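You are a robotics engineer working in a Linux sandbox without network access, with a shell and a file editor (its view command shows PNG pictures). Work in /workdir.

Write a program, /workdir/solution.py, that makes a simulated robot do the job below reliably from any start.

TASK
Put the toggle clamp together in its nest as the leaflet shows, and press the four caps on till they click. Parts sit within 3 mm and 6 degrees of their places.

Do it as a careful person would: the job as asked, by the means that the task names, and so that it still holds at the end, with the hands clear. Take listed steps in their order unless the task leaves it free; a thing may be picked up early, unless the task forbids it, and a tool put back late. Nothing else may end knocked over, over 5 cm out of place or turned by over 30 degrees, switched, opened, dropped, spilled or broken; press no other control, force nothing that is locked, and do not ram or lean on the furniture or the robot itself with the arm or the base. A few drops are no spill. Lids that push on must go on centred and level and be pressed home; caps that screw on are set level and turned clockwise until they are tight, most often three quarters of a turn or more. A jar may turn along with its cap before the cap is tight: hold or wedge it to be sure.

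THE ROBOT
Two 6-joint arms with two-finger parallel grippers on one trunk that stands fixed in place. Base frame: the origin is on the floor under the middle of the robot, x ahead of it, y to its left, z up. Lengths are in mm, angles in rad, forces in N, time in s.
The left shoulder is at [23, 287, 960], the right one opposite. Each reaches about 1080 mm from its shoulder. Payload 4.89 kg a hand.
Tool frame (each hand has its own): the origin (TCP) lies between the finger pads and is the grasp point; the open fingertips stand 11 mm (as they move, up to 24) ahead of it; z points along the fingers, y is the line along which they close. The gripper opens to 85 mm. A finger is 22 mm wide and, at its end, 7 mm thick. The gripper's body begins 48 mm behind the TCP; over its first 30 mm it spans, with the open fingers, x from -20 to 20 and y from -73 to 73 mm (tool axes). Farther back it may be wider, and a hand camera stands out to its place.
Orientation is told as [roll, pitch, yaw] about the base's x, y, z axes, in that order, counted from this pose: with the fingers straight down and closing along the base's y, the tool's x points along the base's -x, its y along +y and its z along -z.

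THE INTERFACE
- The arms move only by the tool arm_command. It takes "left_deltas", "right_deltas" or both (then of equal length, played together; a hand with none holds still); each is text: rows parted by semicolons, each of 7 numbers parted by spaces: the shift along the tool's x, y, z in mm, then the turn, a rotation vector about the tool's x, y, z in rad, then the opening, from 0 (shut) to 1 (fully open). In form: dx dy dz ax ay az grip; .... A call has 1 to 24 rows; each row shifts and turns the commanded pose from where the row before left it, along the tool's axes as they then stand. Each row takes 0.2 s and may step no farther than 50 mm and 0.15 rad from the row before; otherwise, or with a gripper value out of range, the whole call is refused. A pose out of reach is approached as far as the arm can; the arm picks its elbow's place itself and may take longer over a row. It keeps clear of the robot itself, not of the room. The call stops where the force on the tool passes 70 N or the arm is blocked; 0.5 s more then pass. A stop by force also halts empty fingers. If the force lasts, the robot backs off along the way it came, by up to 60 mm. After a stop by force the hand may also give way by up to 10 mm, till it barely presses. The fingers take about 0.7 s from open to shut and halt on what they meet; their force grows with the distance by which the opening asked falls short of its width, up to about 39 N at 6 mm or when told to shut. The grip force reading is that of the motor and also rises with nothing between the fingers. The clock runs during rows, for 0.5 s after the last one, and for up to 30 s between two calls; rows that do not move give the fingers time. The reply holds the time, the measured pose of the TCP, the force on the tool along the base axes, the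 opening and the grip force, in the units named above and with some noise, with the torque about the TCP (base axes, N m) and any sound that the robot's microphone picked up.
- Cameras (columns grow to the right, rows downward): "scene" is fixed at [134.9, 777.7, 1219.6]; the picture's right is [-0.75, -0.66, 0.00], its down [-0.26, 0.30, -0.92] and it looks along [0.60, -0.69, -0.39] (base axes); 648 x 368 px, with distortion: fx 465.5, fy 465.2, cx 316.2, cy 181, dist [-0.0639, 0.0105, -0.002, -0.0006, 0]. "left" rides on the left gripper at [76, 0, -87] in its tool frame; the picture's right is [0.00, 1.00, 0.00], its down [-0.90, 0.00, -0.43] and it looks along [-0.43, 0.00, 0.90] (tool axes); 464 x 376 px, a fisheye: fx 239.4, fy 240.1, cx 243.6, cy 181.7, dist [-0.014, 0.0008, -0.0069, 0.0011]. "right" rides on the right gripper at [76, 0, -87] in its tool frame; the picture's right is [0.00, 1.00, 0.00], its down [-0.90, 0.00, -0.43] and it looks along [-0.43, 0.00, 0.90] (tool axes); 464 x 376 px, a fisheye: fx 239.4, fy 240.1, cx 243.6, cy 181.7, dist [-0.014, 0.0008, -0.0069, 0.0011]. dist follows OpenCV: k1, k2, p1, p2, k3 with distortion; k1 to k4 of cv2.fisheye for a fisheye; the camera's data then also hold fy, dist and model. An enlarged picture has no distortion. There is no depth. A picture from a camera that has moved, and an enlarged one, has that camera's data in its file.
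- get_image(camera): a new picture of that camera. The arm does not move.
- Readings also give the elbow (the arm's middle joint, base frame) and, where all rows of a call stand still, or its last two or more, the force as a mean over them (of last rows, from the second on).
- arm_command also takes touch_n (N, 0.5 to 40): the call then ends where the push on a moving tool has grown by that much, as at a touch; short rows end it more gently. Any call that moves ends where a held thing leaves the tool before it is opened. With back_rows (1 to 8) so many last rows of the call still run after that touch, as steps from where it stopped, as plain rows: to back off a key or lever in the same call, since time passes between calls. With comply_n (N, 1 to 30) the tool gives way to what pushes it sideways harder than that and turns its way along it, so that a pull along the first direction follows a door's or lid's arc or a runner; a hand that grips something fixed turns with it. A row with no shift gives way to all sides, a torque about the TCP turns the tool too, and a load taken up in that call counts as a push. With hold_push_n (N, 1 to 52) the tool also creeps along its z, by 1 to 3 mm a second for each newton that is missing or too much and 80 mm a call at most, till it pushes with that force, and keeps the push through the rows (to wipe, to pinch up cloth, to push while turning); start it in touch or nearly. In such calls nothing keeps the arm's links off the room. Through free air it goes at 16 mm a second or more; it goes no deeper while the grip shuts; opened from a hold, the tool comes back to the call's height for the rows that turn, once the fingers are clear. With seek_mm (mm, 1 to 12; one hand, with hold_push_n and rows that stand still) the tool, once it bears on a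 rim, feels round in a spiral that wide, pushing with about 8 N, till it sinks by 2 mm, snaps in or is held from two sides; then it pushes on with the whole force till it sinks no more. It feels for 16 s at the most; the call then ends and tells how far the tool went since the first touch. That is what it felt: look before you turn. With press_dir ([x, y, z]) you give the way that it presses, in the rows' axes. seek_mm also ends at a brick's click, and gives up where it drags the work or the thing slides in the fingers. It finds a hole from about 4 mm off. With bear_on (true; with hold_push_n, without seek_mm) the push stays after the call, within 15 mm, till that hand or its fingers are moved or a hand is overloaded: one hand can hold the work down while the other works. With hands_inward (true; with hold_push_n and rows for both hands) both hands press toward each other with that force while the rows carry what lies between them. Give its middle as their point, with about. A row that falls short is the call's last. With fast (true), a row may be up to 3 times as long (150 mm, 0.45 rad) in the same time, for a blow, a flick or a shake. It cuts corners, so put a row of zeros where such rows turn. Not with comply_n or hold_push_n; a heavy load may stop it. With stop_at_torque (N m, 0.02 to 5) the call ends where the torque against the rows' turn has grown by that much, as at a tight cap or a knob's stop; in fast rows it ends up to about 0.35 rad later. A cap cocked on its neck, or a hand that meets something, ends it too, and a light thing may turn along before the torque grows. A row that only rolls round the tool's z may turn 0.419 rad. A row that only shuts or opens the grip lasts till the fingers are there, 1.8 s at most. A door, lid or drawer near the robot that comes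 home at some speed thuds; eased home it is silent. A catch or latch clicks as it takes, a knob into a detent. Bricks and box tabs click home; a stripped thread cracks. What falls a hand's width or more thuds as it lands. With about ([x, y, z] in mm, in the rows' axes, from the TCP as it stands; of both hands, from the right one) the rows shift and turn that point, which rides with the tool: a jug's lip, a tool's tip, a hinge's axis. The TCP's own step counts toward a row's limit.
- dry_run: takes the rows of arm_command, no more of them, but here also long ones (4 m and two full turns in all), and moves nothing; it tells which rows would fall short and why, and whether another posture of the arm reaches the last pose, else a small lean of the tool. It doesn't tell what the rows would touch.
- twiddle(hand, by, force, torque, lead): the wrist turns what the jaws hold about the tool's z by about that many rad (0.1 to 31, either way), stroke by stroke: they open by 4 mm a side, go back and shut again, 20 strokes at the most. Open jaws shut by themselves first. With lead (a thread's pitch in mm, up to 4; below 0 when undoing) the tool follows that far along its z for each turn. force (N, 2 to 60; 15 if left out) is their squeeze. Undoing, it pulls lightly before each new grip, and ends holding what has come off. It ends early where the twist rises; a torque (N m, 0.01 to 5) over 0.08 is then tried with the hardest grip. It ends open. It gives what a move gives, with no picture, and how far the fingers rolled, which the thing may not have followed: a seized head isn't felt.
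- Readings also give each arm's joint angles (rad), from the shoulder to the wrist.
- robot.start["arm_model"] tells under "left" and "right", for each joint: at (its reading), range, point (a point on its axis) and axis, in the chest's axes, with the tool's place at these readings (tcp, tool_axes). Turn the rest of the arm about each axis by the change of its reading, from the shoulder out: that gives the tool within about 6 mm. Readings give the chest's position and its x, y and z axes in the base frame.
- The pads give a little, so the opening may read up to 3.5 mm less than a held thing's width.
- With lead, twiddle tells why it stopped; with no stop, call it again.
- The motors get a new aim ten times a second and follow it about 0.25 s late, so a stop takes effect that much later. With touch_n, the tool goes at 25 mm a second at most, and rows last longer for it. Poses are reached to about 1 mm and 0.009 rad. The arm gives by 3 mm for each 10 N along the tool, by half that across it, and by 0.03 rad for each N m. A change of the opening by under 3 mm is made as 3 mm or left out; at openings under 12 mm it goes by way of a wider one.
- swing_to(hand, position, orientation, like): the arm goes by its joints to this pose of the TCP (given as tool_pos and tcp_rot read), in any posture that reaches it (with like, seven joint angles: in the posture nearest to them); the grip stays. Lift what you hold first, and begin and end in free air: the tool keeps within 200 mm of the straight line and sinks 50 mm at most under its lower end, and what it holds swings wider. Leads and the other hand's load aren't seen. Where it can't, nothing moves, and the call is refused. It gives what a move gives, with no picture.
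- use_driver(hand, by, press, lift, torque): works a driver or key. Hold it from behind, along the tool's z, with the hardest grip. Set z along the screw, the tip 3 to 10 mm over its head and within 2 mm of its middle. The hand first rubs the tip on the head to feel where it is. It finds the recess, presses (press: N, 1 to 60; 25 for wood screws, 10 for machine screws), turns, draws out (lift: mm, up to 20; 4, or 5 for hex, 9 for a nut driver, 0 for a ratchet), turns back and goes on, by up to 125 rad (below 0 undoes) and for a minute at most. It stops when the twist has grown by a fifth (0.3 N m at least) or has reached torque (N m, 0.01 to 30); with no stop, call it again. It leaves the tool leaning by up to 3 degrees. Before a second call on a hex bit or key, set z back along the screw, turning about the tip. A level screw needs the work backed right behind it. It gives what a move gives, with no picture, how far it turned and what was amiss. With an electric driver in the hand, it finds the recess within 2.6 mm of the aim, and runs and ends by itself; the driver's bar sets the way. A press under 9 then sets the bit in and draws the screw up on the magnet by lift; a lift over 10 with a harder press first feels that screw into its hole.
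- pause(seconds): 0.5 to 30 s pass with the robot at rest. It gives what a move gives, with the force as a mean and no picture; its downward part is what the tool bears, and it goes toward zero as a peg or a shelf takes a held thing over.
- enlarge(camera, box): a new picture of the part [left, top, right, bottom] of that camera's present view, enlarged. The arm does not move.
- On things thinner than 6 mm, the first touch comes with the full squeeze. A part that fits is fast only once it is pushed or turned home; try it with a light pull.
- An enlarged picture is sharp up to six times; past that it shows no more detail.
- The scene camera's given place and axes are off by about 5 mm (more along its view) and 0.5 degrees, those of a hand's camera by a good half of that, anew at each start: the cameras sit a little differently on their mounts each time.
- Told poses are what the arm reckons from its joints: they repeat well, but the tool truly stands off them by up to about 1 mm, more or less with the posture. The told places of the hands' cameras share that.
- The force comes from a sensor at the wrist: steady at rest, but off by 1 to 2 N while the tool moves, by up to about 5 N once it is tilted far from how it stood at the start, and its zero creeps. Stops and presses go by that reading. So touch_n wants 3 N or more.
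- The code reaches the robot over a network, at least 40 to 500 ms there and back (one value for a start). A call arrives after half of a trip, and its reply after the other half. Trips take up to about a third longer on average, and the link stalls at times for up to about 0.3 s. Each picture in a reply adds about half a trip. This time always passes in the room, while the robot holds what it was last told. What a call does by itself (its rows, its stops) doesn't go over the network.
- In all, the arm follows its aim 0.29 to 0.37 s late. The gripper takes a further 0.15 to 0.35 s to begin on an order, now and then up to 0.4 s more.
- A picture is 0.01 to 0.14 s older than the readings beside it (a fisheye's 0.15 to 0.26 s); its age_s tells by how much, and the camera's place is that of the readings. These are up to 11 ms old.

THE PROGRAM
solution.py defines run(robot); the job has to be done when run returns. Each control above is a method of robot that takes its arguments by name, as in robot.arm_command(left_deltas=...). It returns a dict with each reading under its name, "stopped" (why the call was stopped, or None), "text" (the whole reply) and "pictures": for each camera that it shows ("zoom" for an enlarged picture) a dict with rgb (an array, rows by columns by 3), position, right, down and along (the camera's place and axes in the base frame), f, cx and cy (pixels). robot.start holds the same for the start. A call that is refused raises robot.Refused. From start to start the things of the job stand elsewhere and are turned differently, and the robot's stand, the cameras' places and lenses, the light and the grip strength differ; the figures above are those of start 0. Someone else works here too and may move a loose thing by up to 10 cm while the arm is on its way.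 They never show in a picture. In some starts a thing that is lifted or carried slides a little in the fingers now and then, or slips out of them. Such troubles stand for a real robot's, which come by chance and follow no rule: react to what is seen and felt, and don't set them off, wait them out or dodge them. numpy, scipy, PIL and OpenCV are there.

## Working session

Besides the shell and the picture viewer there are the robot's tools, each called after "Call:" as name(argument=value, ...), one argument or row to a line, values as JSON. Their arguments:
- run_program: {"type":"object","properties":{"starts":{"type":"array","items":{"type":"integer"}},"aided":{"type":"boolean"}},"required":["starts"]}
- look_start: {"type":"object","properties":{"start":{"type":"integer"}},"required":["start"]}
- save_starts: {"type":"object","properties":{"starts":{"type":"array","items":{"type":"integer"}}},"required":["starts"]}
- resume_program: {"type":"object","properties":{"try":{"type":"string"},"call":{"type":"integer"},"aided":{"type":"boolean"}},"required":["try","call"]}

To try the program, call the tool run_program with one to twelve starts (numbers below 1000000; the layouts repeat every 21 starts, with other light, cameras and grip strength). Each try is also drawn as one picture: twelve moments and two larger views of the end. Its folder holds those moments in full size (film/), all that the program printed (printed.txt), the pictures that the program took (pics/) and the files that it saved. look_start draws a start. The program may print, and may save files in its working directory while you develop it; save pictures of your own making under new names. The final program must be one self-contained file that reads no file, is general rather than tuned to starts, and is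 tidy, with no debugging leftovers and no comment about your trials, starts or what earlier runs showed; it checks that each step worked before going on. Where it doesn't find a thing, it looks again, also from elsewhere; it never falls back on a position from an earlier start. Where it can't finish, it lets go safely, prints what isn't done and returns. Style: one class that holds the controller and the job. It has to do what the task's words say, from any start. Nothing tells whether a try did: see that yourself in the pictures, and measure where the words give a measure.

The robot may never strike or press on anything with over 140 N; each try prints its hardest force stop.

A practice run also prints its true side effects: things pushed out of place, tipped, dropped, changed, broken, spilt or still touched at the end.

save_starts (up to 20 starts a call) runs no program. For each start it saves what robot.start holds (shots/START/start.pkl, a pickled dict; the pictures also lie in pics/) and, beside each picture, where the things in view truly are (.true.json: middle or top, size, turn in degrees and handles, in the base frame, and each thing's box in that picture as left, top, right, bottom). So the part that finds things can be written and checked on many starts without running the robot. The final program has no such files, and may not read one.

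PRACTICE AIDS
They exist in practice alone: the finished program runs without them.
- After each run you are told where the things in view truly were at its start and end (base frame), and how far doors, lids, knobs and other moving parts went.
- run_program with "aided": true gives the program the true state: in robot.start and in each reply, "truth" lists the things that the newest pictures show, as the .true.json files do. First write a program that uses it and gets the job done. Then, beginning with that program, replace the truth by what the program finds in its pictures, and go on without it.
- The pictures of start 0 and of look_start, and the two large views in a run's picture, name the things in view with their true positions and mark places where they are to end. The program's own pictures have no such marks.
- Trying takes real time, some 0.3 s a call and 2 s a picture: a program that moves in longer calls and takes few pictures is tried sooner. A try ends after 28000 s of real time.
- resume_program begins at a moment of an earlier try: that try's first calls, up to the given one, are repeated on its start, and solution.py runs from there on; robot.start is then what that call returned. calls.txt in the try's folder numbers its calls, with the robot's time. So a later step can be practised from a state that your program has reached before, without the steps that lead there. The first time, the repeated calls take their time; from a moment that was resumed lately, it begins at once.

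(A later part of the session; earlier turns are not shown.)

```bash
cd /workdir; cat src/20_vision.py
```

```text
def on_level(view, pixels, z):
    """The points at the height z that an enlarged picture shows at pixels."""
    pixels = np.asarray(pixels, float)
    rays = np.c_[(pixels - (view.cx, view.cy)) / (view.fx, view.fy), np.ones(len(pixels))] @ view.camera[:3, :3].T
    return view.camera[:3, 3] + rays * (z - view.camera[2, 3]) / np.minimum(rays[:, 2:], -0.05)


def plan_view(view, centre, half, step):
    """The picture as laid on the level of centre (rows along y, columns along x), and where it shows that level."""
    x, y = np.meshgrid(*(np.arange(-round(h / step), round(h / step) + 1) * step for h in np.broadcast_to(half, 2)))
    points = np.stack([x, y, 0 * x], -1) + centre
    pixels_per_step = step * view.fx / length(centre - view.camera[:3, 3])
    image = cv2.GaussianBlur(view.smooth, (0, 0), 0.4 * pixels_per_step) if pixels_per_step > 1.5 else view.smooth
    return sample(image, project(view, points)), visible(view, points.reshape(-1, 3)).reshape(x.shape)


def tints(view, colours):
    """How much redder, bluer and brighter colours are than the bench top in the same camera."""
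    red, green, blue = np.moveaxis(np.log(colours + 4) - view.bench_colour, -1, 0)
    return red - green, blue - green, (red + green + blue) / 3


def likeness(view, colours, material):
    """How much colours look like a material, from 0 to 1. Metal may glare and lose its colour."""
    warm, cool, bright = tints(view, colours)
    grey = ramp(cool - warm, 0.04, 0.14) * ramp(cool - warm, 0.64, 0.52)
    return {
        "bench": lambda: ramp(np.hypot(warm, cool), 0.16, 0.08) * ramp(np.abs(bright), 0.45, 0.3),
        "blue": lambda: ramp(cool - warm, 0.45, 0.62) * ramp(cool, 0.15, 0.3),
        "wood": lambda: ramp(cool, -0.04, -0.11) * ramp(cool, -0.45, -0.35) * ramp(np.abs(warm), 0.2, 0.12),
        "brass": lambda: np.maximum(ramp(cool, -0.26, -0.38) * ramp(warm, 0.22, 0.12),
                                    ramp(warm, -0.05, -0.12) * ramp(cool, 0.1, -0.02) * ramp(bright, -0.3, 0)),
        "bronze": lambda: np.maximum(ramp(warm, 0.04, 0.14) * ramp(warm, 0.7, 0.55), 0.6 * ramp(bright, 0.3, 0.5)),
        "red": lambda: ramp(warm, 0.25, 0.5),
        "dark": lambda: np.maximum(grey * ramp(bright, 0.2, 0), ramp(bright, -0.45, -0.75) * ramp(warm, 0.1, 0.03)),
        "steel": lambda: grey * ramp(bright, -0.2, 0.15) * ramp(cool, -0.03, 0.04),
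    }[material]()


def woodiness(view, points):
    """How many more of the points a view shows as wood than as bench top."""
    pixels = project(view, points)
    colours = sample(view.smooth, pixels[None])[0]
    return (likeness(view, colours, "wood") - likeness(view, colours, "bench"))[in_picture(view, pixels)].sum()


def silhouette(view, points, shrink):
    """The pixels that points of a skin cover in a picture shrunk to about a pixel a millimetre."""
    height, width = np.round(np.multiply(view.rgb.shape[:2], shrink)).astype(int)
    columns, rows = np.round((project(view, points) + 0.5) * shrink - 0.5).astype(int).T
    inside = (columns >= 0) & (columns < width) & (rows >= 0) & (rows < height)
    mask = np.zeros((height, width), np.uint8)
    mask[rows[inside], columns[inside]] = 1
    return cv2.morphologyEx(mask, cv2.MORPH_CLOSE, disc(2))


def standing_out(features, surface):
    """Where a surface's pixels differ in colour from what lies around them, shadows and stains aside."""
    if surface.sum() < 50:
        return np.zeros_like(surface)
    around = typical = np.median(features[surface], 0)
    for limit in (0.17, 0.11, 0.085):
        off = features - around
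        odd = length(off[..., :2], axis=2) * (1 + np.abs(off[..., 2])) + 0.25 * np.maximum(off[..., 2] - 0.15, 0) > limit
        plain = np.float32(surface & ~odd)[..., None]
        sums = cv2.blur(np.dstack([features * plain, plain]), (45, 45)) + 0.02 * np.r_[typical, 1]
        around = sums[..., :3] / sums[..., 3:]
    return odd & surface


def edge_matches(view, points, ways, reach):
    """For points on a shape's edges: the picture's best edge within reach (px), its normal and its strength."""
    pixels = project(view, points)
    along = unit(project(view, points + 0.1 * ways) - pixels)
    normal = along[:, ::-1] * (-1, 1)
    steps = np.arange(-np.ceil(reach) - 1.5, np.ceil(reach) + 1.6, 0.5)
    across = pixels[:, None] + steps[:, None] * normal[:, None]
    profile = np.mean([sample(view.smooth, across + k * along[:, None]) for k in (-1.5, 0, 1.5)], 0)
    slope, steps = length(profile[:, 4:] - profile[:, :-4], axis=2), steps[2:-2]
    peaks = (slope[:, 1:-1] >= slope[:, :-2]) & (slope[:, 1:-1] >= slope[:, 2:])
    merit = peaks * np.sqrt(slope[:, 1:-1]) * np.exp(-0.8 * (steps[1:-1] / reach) ** 2)
    best, rows = merit.argmax(1) + 1, np.arange(len(points))
    before, peak, after = (slope[rows, best + k] for k in (-1, 0, 1))
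    offset = steps[best] + 0.25 * np.clip((before - after) / np.minimum(before - 2 * peak + after, -1e-6), -2, 2)
    contrast = peak / (profile[rows, best + 2].mean(1) + 20)
    return pixels + offset[:, None] * normal, normal, ramp(contrast, 0.03, 0.14) * peaks.any(1)


def unhidden(view, points, things):
    """Which of the points a view shows, with these things in the way."""
    seen = visible(view, points)
    for thing in things:
        if seen.any():
            seen[seen] = ~hidden_by(thing.form, thing.frame, points[seen], view.camera[:3, 3])
    return seen


def seen_outline(view, thing, others=()):
    points, ways = outline_from(thing.form, carry(inverse(thing.frame), view.camera[:3, 3]))
    points, ways = carry(thing.frame, points), ways @ thing.frame[:3, :3].T
    seen = unhidden(view, points, [thing, *others])
    seen &= np.abs((unit(points - view.camera[:3, 3]) * ways).sum(1)) < 0.97
    return points[seen], ways[seen]


def middle_of(thing):
    return carry(thing.frame, thing.form.middle)


def pixels_per_mm(view, point):
    return view.fx / length(point - view.camera[:3, 3])


def fit(thing, views, spread, reaches, others=(), axes=np.eye(3), camera_spread=None):
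    """Move a thing till its edges lie on those in the views, looking for them within the reaches (mm) in turn.

    spread tells how far it may be off along and about the axes. With camera_spread the views' common camera is
    moved as well.
    """
    spread = np.r_[spread, np.full(6, 1e-6) if camera_spread is None else camera_spread]
    start, centre, cameras = thing.frame, middle_of(thing), [view.camera for view in views]
    change = np.zeros(12)
    for reach in reaches:
        rows, misses, weights = [], [], []
        for view in views:
            points, ways = seen_outline(view, thing, others)
            if len(points) < 5:
                continue
            scale = pixels_per_mm(view, centre)
            reach_px = max(1.5, reach * scale)
            found, normal, strength = edge_matches(view, points, ways, reach_px)
            pixels = project(view, points)
            pull = np.stack([((project(view, points + 0.1 * e) - pixels) * normal).sum(1) for e in np.eye(3)], 1) * 10
            eye, lens = view.camera[:3, 3], view.camera[:3, :3]
            rows.append(np.c_[pull @ axes, np.cross(points - centre, pull) @ axes,
                              -pull @ lens, -np.cross(points - eye, pull) @ lens] / (0.45 * reach_px))
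            misses.append(((found - pixels) * normal).sum(1) / (0.45 * reach_px))
            weights.append(strength)
        if not rows:
            break
        rows, misses, weights, step = np.vstack(rows) * spread, np.hstack(misses), np.hstack(weights), np.zeros(12)
        for _ in range(5):
            weighted = rows.T * 0.3 * weights / (1 + (misses - rows @ step) ** 2) ** 1.5
            step = np.linalg.solve(weighted @ rows + np.eye(12), weighted @ misses - change / spread)
        change += step * spread
        thing.frame = pose(centre + axes @ change[:3], turn(*axes @ change[3:6])) @ pose(-centre) @ start
        if camera_spread is not None:
            for view, camera in zip(views, cameras):
                view.camera = camera @ pose(change[6:9], turn(*change[9:]))


def agreement(view, thing, others=()):
    """How well a view bears out a thing: the shares of its edges and of its colours that are found."""
    points, ways = seen_outline(view, thing, others)
    if len(points) < 10:
        return 0.0, 0.0
    reach = max(1.5, 0.7 * pixels_per_mm(view, middle_of(thing)))
    found, _, strength = edge_matches(view, points, ways, reach)
    edges = np.mean(strength * (length(found - project(view, points), axis=1) <= reach))
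    colours = []
    for solid in thing.form.solids:
        points = carry(thing.frame, solid.skin[::len(thing.form.skin) // 400 | 1])
        points = points[unhidden(view, points, [thing, *others])]
        if len(points):
            colours.append(likeness(view, sample(view.smooth, project(view, points)[None])[0], solid.colour))
    return edges, np.hstack(colours).mean() if colours else 0.0


def match(thing, views, near, far, others=(), axes=np.eye(3)):
    """Fit a thing that is most likely within the spread near of its pose, else within far.

    Return the share of its edges that the views then bear out.
    """
    start, centre = thing.frame, middle_of(thing)
    jolts = np.random.default_rng(0).normal(size=(24, 6)) * far * 0.7
    best = (-1.0, start)
    for spread, widest, jolt in [(near, 2, np.zeros(6)), *((far, widest, np.zeros(6)) for widest in (3, 6, 10)),
                                 *((far, 4, jolt) for jolt in jolts)]:
        thing.frame = pose(centre + axes @ jolt[:3], turn(*axes @ jolt[3:])) @ pose(-centre) @ start
        fit(thing, views, spread, np.geomspace(widest, 0.45, 4 + widest // 2), others, axes)
        edges, colours = np.mean([agreement(view, thing, others) for view in views], 0)
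        if edges > best[0] + 0.04 and (colours > 0.2 or spread is near):
            best = (edges, thing.frame)
        if best[0] > 0.86:
            break
    share, thing.frame = best
    return share


def search(view, form, postures, centre, reach, step):
    """Slide a shape, in each of its postures, over a view around centre; return (merit, pose), the best first."""
    eye, size = view.camera[:3, 3], int(1.25 * form.radius / step) + 5
    image, seen = plan_view(view, centre, np.round(np.divide(reach, step) + size) * step, step)
    dx, dy = (cv2.Sobel(image, cv2.CV_32F, *order) / (4 * (image.mean(2, keepdims=True) + 20)) for order in ((1, 0), (0, 1)))
    edge_maps = []
    for angle in circle(8)[:4]:
        across, along = (length(dx * np.cos(a) + dy * np.sin(a), axis=2) for a in (angle + np.pi / 2, angle))
        edge_maps.append(cv2.GaussianBlur(np.float32(ramp(across - along, 0.03, 0.25) * seen), (0, 0), 0.8))
    materials = {solid.colour for solid in form.solids}
    colour_maps = {m: np.float32(np.where(seen, likeness(view, image, m), 0.3)) for m in materials}
    skins = [(solid.colour, thinned(solid.skin, 0.7 * step)) for solid in form.solids]

    def cells(points):
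        level = eye + (points - eye) * (centre[2] - eye[2]) / (points[:, 2:] - eye[2])
        return (level - centre)[:, :2] / step + size

    def stamp(spots):
        columns, rows = np.clip(np.round(spots).astype(int), 0, 2 * size).T
        return np.bincount(rows * (2 * size + 1) + columns, minlength=(2 * size + 1) ** 2).reshape(2 * size + 1, -1)

    def slide(picture, template):
        return cv2.matchTemplate(picture, np.float32(template), cv2.TM_CCORR)

    results = []
    for posture in postures:
        frame = shifted(posture, (centre - carry(posture, form.middle)) * (1, 1, 0))
        points, ways = outline_from(form, carry(inverse(frame), eye))
        points, ways = carry(frame, points), ways @ frame[:3, :3].T
        shown = ~hidden_by(form, frame, points, eye)
        spots = cells(points[shown])
        heading = cells(points[shown] + ways[shown]) - spots
        bins = np.round(np.arctan2(heading[:, 1], heading[:, 0]) / (np.pi / 4)).astype(int) % 4
        merit = sum(slide(edge_maps[k], stamp(spots[bins == k])) for k in range(4)) / len(spots)
        areas = {m: sum(stamp(cells(carry(frame, skin))) for colour, skin in skins if colour == m) > 0 for m in materials}
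        whole = np.any(list(areas.values()), 0)
        halo = cv2.dilate(np.uint8(whole), np.ones((7, 7), np.uint8)) > cv2.dilate(np.uint8(whole), np.ones((3, 3), np.uint8))
        for m, area in areas.items():
            merit += slide(colour_maps[m], area / whole.sum() - 0.5 * halo / halo.sum() * area.sum() / whole.sum())
        best = np.unravel_index(merit.argmax(), merit.shape)
        results.append((merit[best], shifted(frame, np.r_[(best - (np.array(merit.shape) - 1) / 2)[::-1] * step, 0])))
    return sorted(results, key=lambda result: -result[0])


def fit_camera(nest, views):
    """Fit the nest to views of one hand camera along with that camera's seat, which is returned as a correction."""
    marks = at_height(np.array([*SOCKETS.values(), (97, 66), (49, 5)]), 20)
    cameras, sightings, yaws = [view.camera for view in views], [], np.arange(-0.06, 0.07, 0.02)
    for view in views:
        nest.frame = search(view, nest.form, [pose(rotation=turn(z=a)) for a in yaws], nest.form.middle * (1, 1, 0), 30, 1)[0][1]
        fit(nest, [view], (2, 2, 5, 0.004, 0.004, 0.02), (2.5, 2, 1.5, 1, 0.7))
        sightings.append(project(view, carry(nest.frame, marks)))
        yaws = angles(nest.frame[:3, :3])[2:]

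    def misses(x):
        nest.frame = pose(x[:3], turn(z=x[3] / 400))
        for view, camera in zip(views, cameras):
            view.camera = camera @ pose(x[4:7], turn(*x[7:] / 400))
        return np.r_[np.ravel([project(view, carry(nest.frame, marks)) for view in views]) - np.ravel(sightings), 0.2 * x[4:]]
    misses(least_squares(misses, np.zeros(10), loss="soft_l1").x)
    fit(nest, views, (3, 3, 3, 1e-4, 1e-4, 0.02), (1.2, 1, 0.7, 0.5, 0.5), camera_spread=CAMERA_SPREAD)
    return inverse(cameras[0]) @ views[0].camera


# ---------------------------------------------------------------- arms

def turns(angle, axis):
    return Rotation.from_rotvec(np.outer(angle, np.eye(3)[axis])).as_matrix()


def joints_for(hand, tools):
    """Azimuth, shoulder, elbow, pitch, bank and roll for poses in the base frame, and which are in easy reach."""
    wrist = tools[:, :3, 3] - WRIST_TO_TCP * tools[:, :3, 2] - ARM_BASE[hand]
    radius = np.sqrt(np.maximum(wrist[:, 0] ** 2 + wrist[:, 1] ** 2 - WRIST_OFFSET[hand] ** 2, 1))
    azimuth = np.arctan2(wrist[:, 1], wrist[:, 0]) - np.arctan2(WRIST_OFFSET[hand], radius)
    rest = turns(-azimuth, 2) @ tools[:, :3, :3] @ FINGERS_DOWN
    pitch, bank = np.arctan2(-rest[:, 0, 2], rest[:, 2, 2]), np.arcsin(np.clip(-rest[:, 1, 2], -1, 1))
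    roll = np.arctan2(rest[:, 1, 0], rest[:, 1, 1])
    out, up = radius - WRIST_LINK * np.cos(pitch), wrist[:, 2] - WRIST_LINK * np.sin(pitch)
    elbow = np.arccos(np.clip((out ** 2 + up ** 2 - UPPER_ARM ** 2 - FOREARM ** 2) / (2 * UPPER_ARM * FOREARM), -1, 1))
    shoulder = np.arctan2(out, up) - np.arctan2(FOREARM * np.sin(elbow), UPPER_ARM + FOREARM * np.cos(elbow))
    easy = (elbow > 0.28) & (elbow < 2.5) & (shoulder > -0.5) & (np.abs(roll) < 2.97) & (np.abs(bank) < 1.15)
    return np.c_[azimuth, shoulder, elbow, pitch, bank, roll], easy & (pitch > -0.8)


def arm_at(hand, joints):
    """The tool's poses and the centres of balls that enclose the arm, in the base frame."""
    azimuth, shoulder, elbow, pitch, bank, roll = joints.T
    heading = turns(azimuth, 2)
    out, side = heading[:, :, 0], heading[:, :, 1] * WRIST_OFFSET[hand]

    def link(size, from_vertical):
        return size * (np.sin(from_vertical)[:, None] * out + np.cos(from_vertical)[:, None] * UP)
    knee = ARM_BASE[hand] + link(UPPER_ARM, shoulder)
    knuckle = knee + link(FOREARM, shoulder + elbow)
    wrist = knuckle + side + link(WRIST_LINK, np.pi / 2 - pitch)
    tools = np.tile(np.eye(4), (len(joints), 1, 1))
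    tools[:, :3, :3] = heading @ turns(-pitch, 1) @ turns(bank, 0) @ turns(roll, 2) @ FINGERS_DOWN
    tools[:, :3, 3] = wrist + WRIST_TO_TCP * tools[:, :3, 2]
    return tools, np.stack([knee, (knee + knuckle) / 2, knuckle, knuckle + side, wrist, wrist + 60 * tools[:, :3, 2]], 1)
```

```bash
cd /workdir; cat src/30_motion.py src/40_looking.py
```

```text
class ClampAssembler:
    """Finds the parts, plans how to hold them and fits them one by one. Poses are in the nest's frame."""

    def __init__(self, robot):
        self.robot = robot
        self.readings = robot.start
        self.shapes = build_shapes()
        self.holds, self.rough_holds = (
            {name: [holds_for(name, self.shapes[name], grip) for grip in table.get(name, ())] for name in GRIPS}
            for table in (GRIPS, ROUGH_GRIPS))
        self.base = {camera: np.eye(4) for camera in (*HANDS, "scene")}  # the base frame, as each camera reckons it
        self.correction = {camera: np.eye(4) for camera in self.base}
        self.bench_colour = {camera: np.log(BENCH_BROWN) for camera in self.base}
        self.mount = {hand: inverse(self.tool(hand)) @ camera_pose(robot.start["pictures"][hand]) for hand in HANDS}
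        self.aim = {hand: self.tool(hand) for hand in HANDS}  # the commanded poses, in the base frame
        self.gap = {hand: FULL_GAP for hand in HANDS}
        self.hull = np.vstack([box_skin(corners, 40) for corners in gripper_boxes(FULL_GAP)])
        self.bench = None  # its least and greatest x and y
        self.nest = self.thing("nest", np.eye(4))
        self.leaflet = None
        self.things = []
        self.hands = {}  # those that reach the nest, with the views by which each was calibrated
        self.held = None
        self.lost = []  # places where a part went missing
        self.clicks = 0

    def thing(self, name, frame):
        return SimpleNamespace(name=name, form=self.shapes[name], frame=frame, fitted=False)

    # ------------------------------------------------------------ moving

    def tool(self, hand):
        rotation = Rotation.from_euler("xyz", self.readings[f"{hand}_tcp_rot"]).as_matrix() @ FINGERS_DOWN
        return self.base[hand] @ pose(self.readings[f"{hand}_tool_pos"], rotation)

    def opening(self, hand):
        return self.readings[f"{hand}_gripper_width"]

    def command(self, hand, steps, **options):
        """One call that shifts and turns the commanded pose by steps; return why it stopped, if it did."""
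        rows = [(*step[:3, 3], *angles(step[:3, :3]), self.gap[hand] / FULL_GAP) for step in steps]
        text = ";".join(" ".join(f"{value:.5f}" for value in row) for row in rows)
        self.readings = self.robot.arm_command(**{f"{hand}_deltas": text}, **options)
        self.clicks += sum(line.count("snap") for line in self.readings["text"].splitlines() if line.startswith("heard"))
        aim = reduce(np.matmul, steps, self.aim[hand])
        error = inverse(self.base[hand] @ aim) @ self.tool(hand)
        trust = 1 if self.readings["stopped"] or "hold_push_n" in options or length(error[:3, 3]) > 3 else 0.2
        self.aim[hand] = aim @ pose(trust * error[:3, 3], turn(*trust * angles(error[:3, :3])))
        return self.readings["stopped"]

    def send(self, hand, poses, **options):
        """Lead the tool through poses; return why it stopped, if it did."""
        return self.command(hand, inverse([self.base[hand] @ self.aim[hand], *poses[:-1]]) @ np.array(poses), **options)

    def stand(self, hand, rows=1, **options):
        return self.command(hand, [np.eye(4)] * rows, **options)

    def slide(self, hand, goal, step=40.0, **options):
        """Move in a straight line; return why it stopped, if it did."""
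        start = self.tool(hand)
        shift, spin = goal[:3, 3] - start[:3, 3], angles(goal[:3, :3] @ start[:3, :3].T)
        count = int(max(min(length(shift) / step, 22), length(spin) / 0.13)) + 1
        shares = np.arange(1, count + 1) / count
        return self.send(hand, [pose(start[:3, 3] + s * shift, turn(*s * spin) @ start[:3, :3]) for s in shares], **options)

    def press(self, hand, force, rows, **options):
        """Push straight down with a force."""
        down = self.tool(hand)[:3, :3].T @ -UP
        return self.stand(hand, rows, hold_push_n=force, press_dir=down.tolist(), **options)

    def set_gap(self, hand, gap):
        self.gap[hand] = gap
        self.stand(hand)

    def joints(self, hand, tools):
        return joints_for(hand, inverse(self.base[hand]) @ tools)

    def room_clearance(self, points):
        """How far points lie from the walls, which stand behind the bench and to its right, and from the leaflet."""
        sheet = np.abs(carry(inverse(self.leaflet.frame), points) - self.leaflet.form.middle) - (220, 153, 2)
        walls = (self.bench[1] + WALL_GAP - points[..., :2]).min(-1)
        return np.minimum(walls, length(np.maximum(sheet, 0), axis=-1) - 10)

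    def arm_clearance(self, hand, joints):
        """For postures: how clear of the room the arm and its gripper are, and the gripper's lowest height."""
        tools, balls = arm_at(hand, joints)
        balls, hull = carry(self.base[hand], balls), carry_all(self.base[hand] @ tools, self.hull)
        arm = np.minimum(self.room_clearance(balls), balls[..., 2] - 30).min(1) - ARM_RADIUS
        return np.minimum(arm, self.room_clearance(hull).min(1)), hull[..., 2].min(1)

    def route(self, hand, goal):
        """Poses that lead the tool to a goal by the arm's joints, clear of the room and of the parts."""
        ends = self.joints(hand, np.array([self.tool(hand), goal]))[0]
        load = self.hull[:1] if self.held is None else carry(self.held.in_hand, thinned(self.held.form.sparse, 12))

        def margins(joints):
            room, lowest = self.arm_clearance(hand, joints)
            carried = carry_all(self.base[hand] @ arm_at(hand, joints)[0], load)
            return np.c_[room, self.room_clearance(carried).min(1), lowest - CRUISE, carried[..., 2].min(1) - CRUISE]
        least = np.minimum(margins(ends).min(0) - 2, (8, 8, -4, -4))
        tucked = np.c_[ends[:, 0], np.tile(TUCKED, (2, 1)), ends[:, 5]]
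        for first, second in sorted(product((0, 0.1, 0.25, 0.5, 1), repeat=2), key=sum):
            stops = [ends[0], *(ends + np.array([[first], [second]]) * (tucked - ends)), ends[1]]
            joints = np.vstack([np.linspace(a, b, 60) for a, b in zip(stops, stops[1:])])
            if (margins(joints[::2]) >= least).all():
                tools = self.base[hand] @ arm_at(hand, joints)[0]
                turned = Rotation.from_matrix(tools[1:, :3, :3] @ tools[:-1, :3, :3].transpose(0, 2, 1)).magnitude()
                rows = np.r_[0, np.cumsum(np.maximum(length(np.diff(tools[:, :3, 3], axis=0), axis=1) / 42, turned / 0.13))]
                marks = np.linspace(0, rows[-1], int(rows[-1]) + 2)[1:]
                return list(self.base[hand] @ arm_at(hand, np.array([np.interp(marks, rows, q) for q in joints.T]).T)[0])
        raise RuntimeError(f"the {hand} arm has no free way")

    def travel(self, hand, goal):
        """Go to a goal through free air, with the other arm out of the way, and come to rest there."""
        other = HANDS[hand == "right"]
        for mover, end in ((other, self.parking(other)), (hand, goal)):
            if mover == other and length((self.tool(other) - end)[:3, 3]) < 20:
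                continue
            poses = self.route(mover, end) + [end]
            while poses:
                stopped = self.send(mover, poses[:24])
                if stopped and self.held is not None and self.opening(hand) < self.held.width / 2:
                    return
                if stopped or length((self.tool(mover) - poses[:24][-1])[:3, 3]) > 7:
                    raise RuntimeError(f"the {mover} arm did not get through ({stopped or 'it fell short'})")
                poses = poses[24:]

    def parking(self, hand):
        """A pose drawn back from the bench, turned as far outward as the room allows."""
        outward = -np.sign(WRIST_OFFSET[hand]) * np.arange(0.7, -0.8, -0.1)
        ahead = np.arctan2(*(inverse(self.base["scene"])[:2, 3] - ARM_BASE["left"][:2] * (1, 0))[::-1])
        joints = np.c_[ahead + outward, np.tile((*TUCKED, 0), (len(outward), 1))]
        return self.base[hand] @ arm_at(hand, joints)[0][np.argmax(self.arm_clearance(hand, joints)[0] > 40)]

    # ------------------------------------------------------------ looking

    def view_of(self, picture, camera):
        view = SimpleNamespace(
            name=camera, told=camera_pose(picture), rgb=picture["rgb"], model=picture.get("model"), dist=picture.get("dist"),
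            fx=picture["f"], fy=picture.get("fy", picture["f"]), cx=picture["cx"], cy=picture["cy"],
            smooth=cv2.GaussianBlur(np.float32(picture["rgb"]), (0, 0), 0.7), bench_colour=self.bench_colour[camera],
            gap=self.opening(camera) if camera in HANDS else None)
        self.locate(view)
        return view

    def locate(self, view):
        """Set a view's camera and gripper in the nest's frame."""
        view.camera = self.base[view.name] @ view.told @ self.correction[view.name]
        view.tool = self.base[view.name] @ view.told @ inverse(self.mount[view.name]) if view.name in HANDS else None

    def balance(self, view):
        """Learn the colour of the bench top from a view, if it shows enough of it."""
        low, high = self.bench + [[20], [-20]]
        points = at_height(np.mgrid[low[0]:high[0]:6, low[1]:high[1]:6].reshape(2, -1).T, -PLATE)
        points = points[visible(view, points)]
        if len(points) > 30:
            colours = np.log(sample(view.smooth, project(view, points)[None])[0] + 4)
            off = colours - self.bench_colour[view.name]
            alike = (np.ptp(off, axis=1) < 0.2) & (np.abs(off.mean(1)) < 0.45)
            if alike.mean() > 0.25:
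                view.bench_colour = self.bench_colour[view.name] = np.median(colours[alike], 0)

    def wide_view(self, camera):
        view = self.view_of(self.robot.get_image(camera=camera)["pictures"][camera], camera)
        if self.bench is not None:
            self.balance(view)
        return view

    def look(self, hand, target, radius):
        """An enlarged picture of what lies within radius of a point."""
        whole = self.view_of(self.robot.start["pictures"][hand], hand)
        whole.camera = self.tool(hand) @ self.mount[hand] @ self.correction[hand]
        centre, half = project(whole, target), whole.fx * np.arctan(radius / length(target - whole.camera[:3, 3]))
        size = np.array(whole.rgb.shape[1::-1])
        corners = np.r_[np.clip(centre - half, 0, size - 20), np.clip(centre + half, 20, size)]
        view = self.view_of(self.robot.enlarge(camera=hand, box=[int(c) for c in corners])["pictures"]["zoom"], hand)
        self.balance(view)
        return view

    def viewpoint(self, hand, target, distance, sight=-UP, heading=None, aside=(0.0, 0.15, 0.35)):
        """The cost and the pose of the best place from which to see a point along a line of sight.

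        heading is the wanted turn of the tool about the vertical; aside are the angles from the tool's axis,
        toward the fingers, at which the camera may see the point.
        """
        leans = [turn(*lean * np.array([np.cos(a), np.sin(a)])) for lean in np.arange(0.15, 1, 0.15) for a in circle(12)]
        spins = circle(16)
        rotations = (np.array([np.eye(3), *leans])[:, None] @ turns(spins, 2) @ FINGERS_DOWN).reshape(-1, 3, 3)
        sights = np.vstack([rotations @ (-np.sin(a), 0, np.cos(a)) for a in aside])
        tools = np.tile(np.eye(4), (len(sights), 1, 1))
        tools[:, :3, :3] = np.tile(rotations, (len(aside), 1, 1))
        tools[:, :3, 3] = target - distance * sights - tools[:, :3, :3] @ self.mount[hand][:3, 3]
        joints, easy = self.joints(hand, tools)
        costs = np.arccos(np.clip(sights @ sight, -1, 1))
        if heading is None:
            costs += 0.1 * np.abs(joints - self.joints(hand, self.tool(hand)[None])[0])[:, 3:].sum(1)
        else:
            costs += 1 - np.cos(np.resize(spins, len(costs)) - heading)
        order = np.flatnonzero(easy)[np.argsort(costs[easy])]
        for batch in np.array_split(order, len(order) // 150 + 1) if len(order) else ():
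            room, lowest = self.arm_clearance(hand, joints[batch])
            free = batch[(room > 15) & (lowest > CRUISE)]
            if len(free):
                return costs[free[0]], tools[free[0]]
        return np.inf, None

    def go_and_look(self, hand, target, radius, distance, **wishes):
        for farther in (0, 40, 100):
            tool = self.viewpoint(hand, target, distance + farther, **wishes)[1]
            if tool is not None:
                self.travel(hand, tool)
                return self.look(hand, target, radius)
        raise RuntimeError(f"the {hand} hand cannot look at {np.round(target)}")

    # ------------------------------------------------------------ the workplace

    def find_nest(self, views):
        """Find the blue plate, and make its frame the one in which all poses are told."""
        for view in views:
            self.base[view.name] = np.eye(4)
            self.locate(view)
        centre = np.array([700.0, 0.0, NOMINAL_BENCH_HEIGHT + PLATE])
        postures = [pose(centre, turn(z=yaw)) for yaw in np.radians(np.arange(-170, -5, 6))]
        found = [self.thing("nest", frame) for view in views
                 for _, frame in search(view, self.nest.form, postures, centre, (500, 900), 5)[:1]]
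        for nest in found:
            fit(nest, views, (20, 20, 0.1, 1e-4, 1e-4, 0.1), (12, 8, 5))
        merits = [np.mean([agreement(view, nest)[1] for view in views]) for nest in found]
        if max(merits) < 0.2:
            return False
        self.base = {camera: inverse(found[np.argmax(merits)].frame) for camera in self.base}
        for view in views:
            self.locate(view)
        return True

    def find_bench(self, views):
        """Find the edges of the bench to which the nest is bolted."""
        bench = self.thing("bench", np.eye(4))
        fit(bench, views, (15, 15, 0.1, 1e-4, 1e-4, 0.005), (30, 15, 8))
        self.bench = np.array([bench.form.points.min(0), bench.form.points.max(0)])[:, :2] + bench.frame[:2, 3]
        for view in views:
            self.balance(view)
        return max(agreement(view, bench)[1] for view in views) > 0.2

    def find_leaflet(self, views):
        """Find the leaflet, which leans back on its stand, by its pale rim."""
        rim, ways = trace(box(-220, 220, 0, 305), 25)
        pairs = np.stack([at_height(rim + side * ways[:, ::-1] * (-1, 1), 0) for side in (7, -7)])
        places = at_height(np.mgrid[-300:301:10, 110:381:7].reshape(2, -1).T, -PLATE)
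        best = (0.3, None)
        for yaw in np.radians(np.arange(-32, 33, 4)):
            rotation = turn(z=yaw) @ turn(x=LEAFLET_SLOPE)
            merit = 0
            for view in views:
                within, without = (sample(view.smooth[..., 2], project(view, side @ rotation.T + places[:, None]))
                                   for side in pairs)
                merit += ramp(np.log((within + 4) / (without + 4)), 0.05, 0.35).mean(1) / len(views)
            best = max(best, (merit.max(), pose(places[merit.argmax()], rotation)), key=lambda result: result[0])
        if best[1] is not None:
            self.leaflet = self.thing("leaflet", best[1])
            fit(self.leaflet, views, (10, 10, 1, 0.02, 0.02, 0.05), (10, 6, 4))
        return best[1] is not None

    def find_workplace(self):
        views = [self.view_of(picture, camera) for camera, picture in self.robot.start["pictures"].items()]
        for _ in range(3):
            if self.find_nest(views) and self.find_bench(views) and self.find_leaflet(views):
                return
            for hand in HANDS:
                tool = self.tool(hand)
                self.slide(hand, pose(tool[:3, 3] + 40 * UP, tool[:3, :3] @ turn(y=0.2)))
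            views = [self.wide_view(camera) for camera in self.base]
        raise RuntimeError("the nest, the bench or the leaflet is not to be seen")

    def calibrate(self, hand):
        """Look at the nest from several sides to learn where it stands and how the hand's camera sits."""
        target = np.array([35.0, 35.0, 15.0])
        if self.viewpoint(hand, target, 230)[0] > 0.7:
            return
        sides = ((0, 0, 1.6), (0, 0.7, 1.6), (0.6, 0, 0.2), (-0.4, 0, 0.2), (-0.6, 0, 2.9), (0.4, 0, 2.9))
        for distance in (200, 240):
            views = [self.go_and_look(hand, target, 85, distance, sight=unit(np.array([x, y, -1])), heading=heading)
                     for x, y, heading in sides]
            nest = self.thing("nest", np.eye(4))
            correction = fit_camera(nest, views)
            if sorted(agreement(view, nest)[0] for view in views)[1] > 0.65:
                self.base[hand], self.correction[hand] = inverse(nest.frame) @ self.base[hand], correction
                self.hands[hand] = views
                return

    def feel_bench(self, hand):
        """Touch the bench, whose height pictures tell less well, and set the hand's camera by it."""
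        self.gap[hand] = gap = 20.0
        spots = at_height(np.mgrid[-150:151:30, -170:-59:22].reshape(2, -1).T, fingertip(gap) - PLATE)
        tools = np.array([pose(spot, turn(z=yaw) @ FINGERS_DOWN) for spot in spots for yaw in circle(4)])
        costs = self.strain(hand, shifted(tools, 3 * UP), gap, self.obstacles(), True) + length(tools[:, :2, 3], axis=1) / 1000
        for tool in tools[np.argsort(costs)[:min(np.isfinite(costs).sum(), 15):5]]:
            self.travel(hand, self.above(tool, gap))
            if not self.slide(hand, shifted(tool, 5 * UP), 5, touch_n=TOUCH):
                self.slide(hand, shifted(tool, -4 * UP), 0.5, touch_n=3)
            rise = (self.tool(hand) - tool)[2, 3]
            self.withdraw(hand, gap)
            if abs(rise) < 2:
                views, nest = self.hands[hand], self.thing("nest", np.eye(4))
                self.base[hand] = shifted(self.base[hand], -rise * UP)
                for view in views:
                    self.locate(view)
                fit(nest, views, (3, 3, 1e-3, 1e-4, 1e-4, 0.02), (1.5, 1, 0.7, 0.5, 0.5), camera_spread=CAMERA_SPREAD)
                self.correction[hand] = inverse(self.base[hand] @ views[0].told) @ views[0].camera
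                self.base[hand] = inverse(nest.frame) @ self.base[hand]
                break
        self.gap[hand] = FULL_GAP

    def tiles(self):
        """Points of the bench from which pictures cover all that the hands can reach."""
        low, high = self.bench
        columns = np.linspace(low[0] + 200, high[0] - 175, 5)
        return [np.array([x, y, -PLATE]) for k, x in enumerate(columns) for y in (low[1] + 135, low[1] + 360)[::(-1) ** k]]

    def best_hand(self, target, distance, **wishes):
        """The hand that can best look at a point."""
        return min(self.hands, key=lambda hand: self.viewpoint(hand, target, distance, **wishes)[0]
                   + length(carry(inverse(self.base[hand]), target) - ARM_BASE[hand]) / 2000)
```

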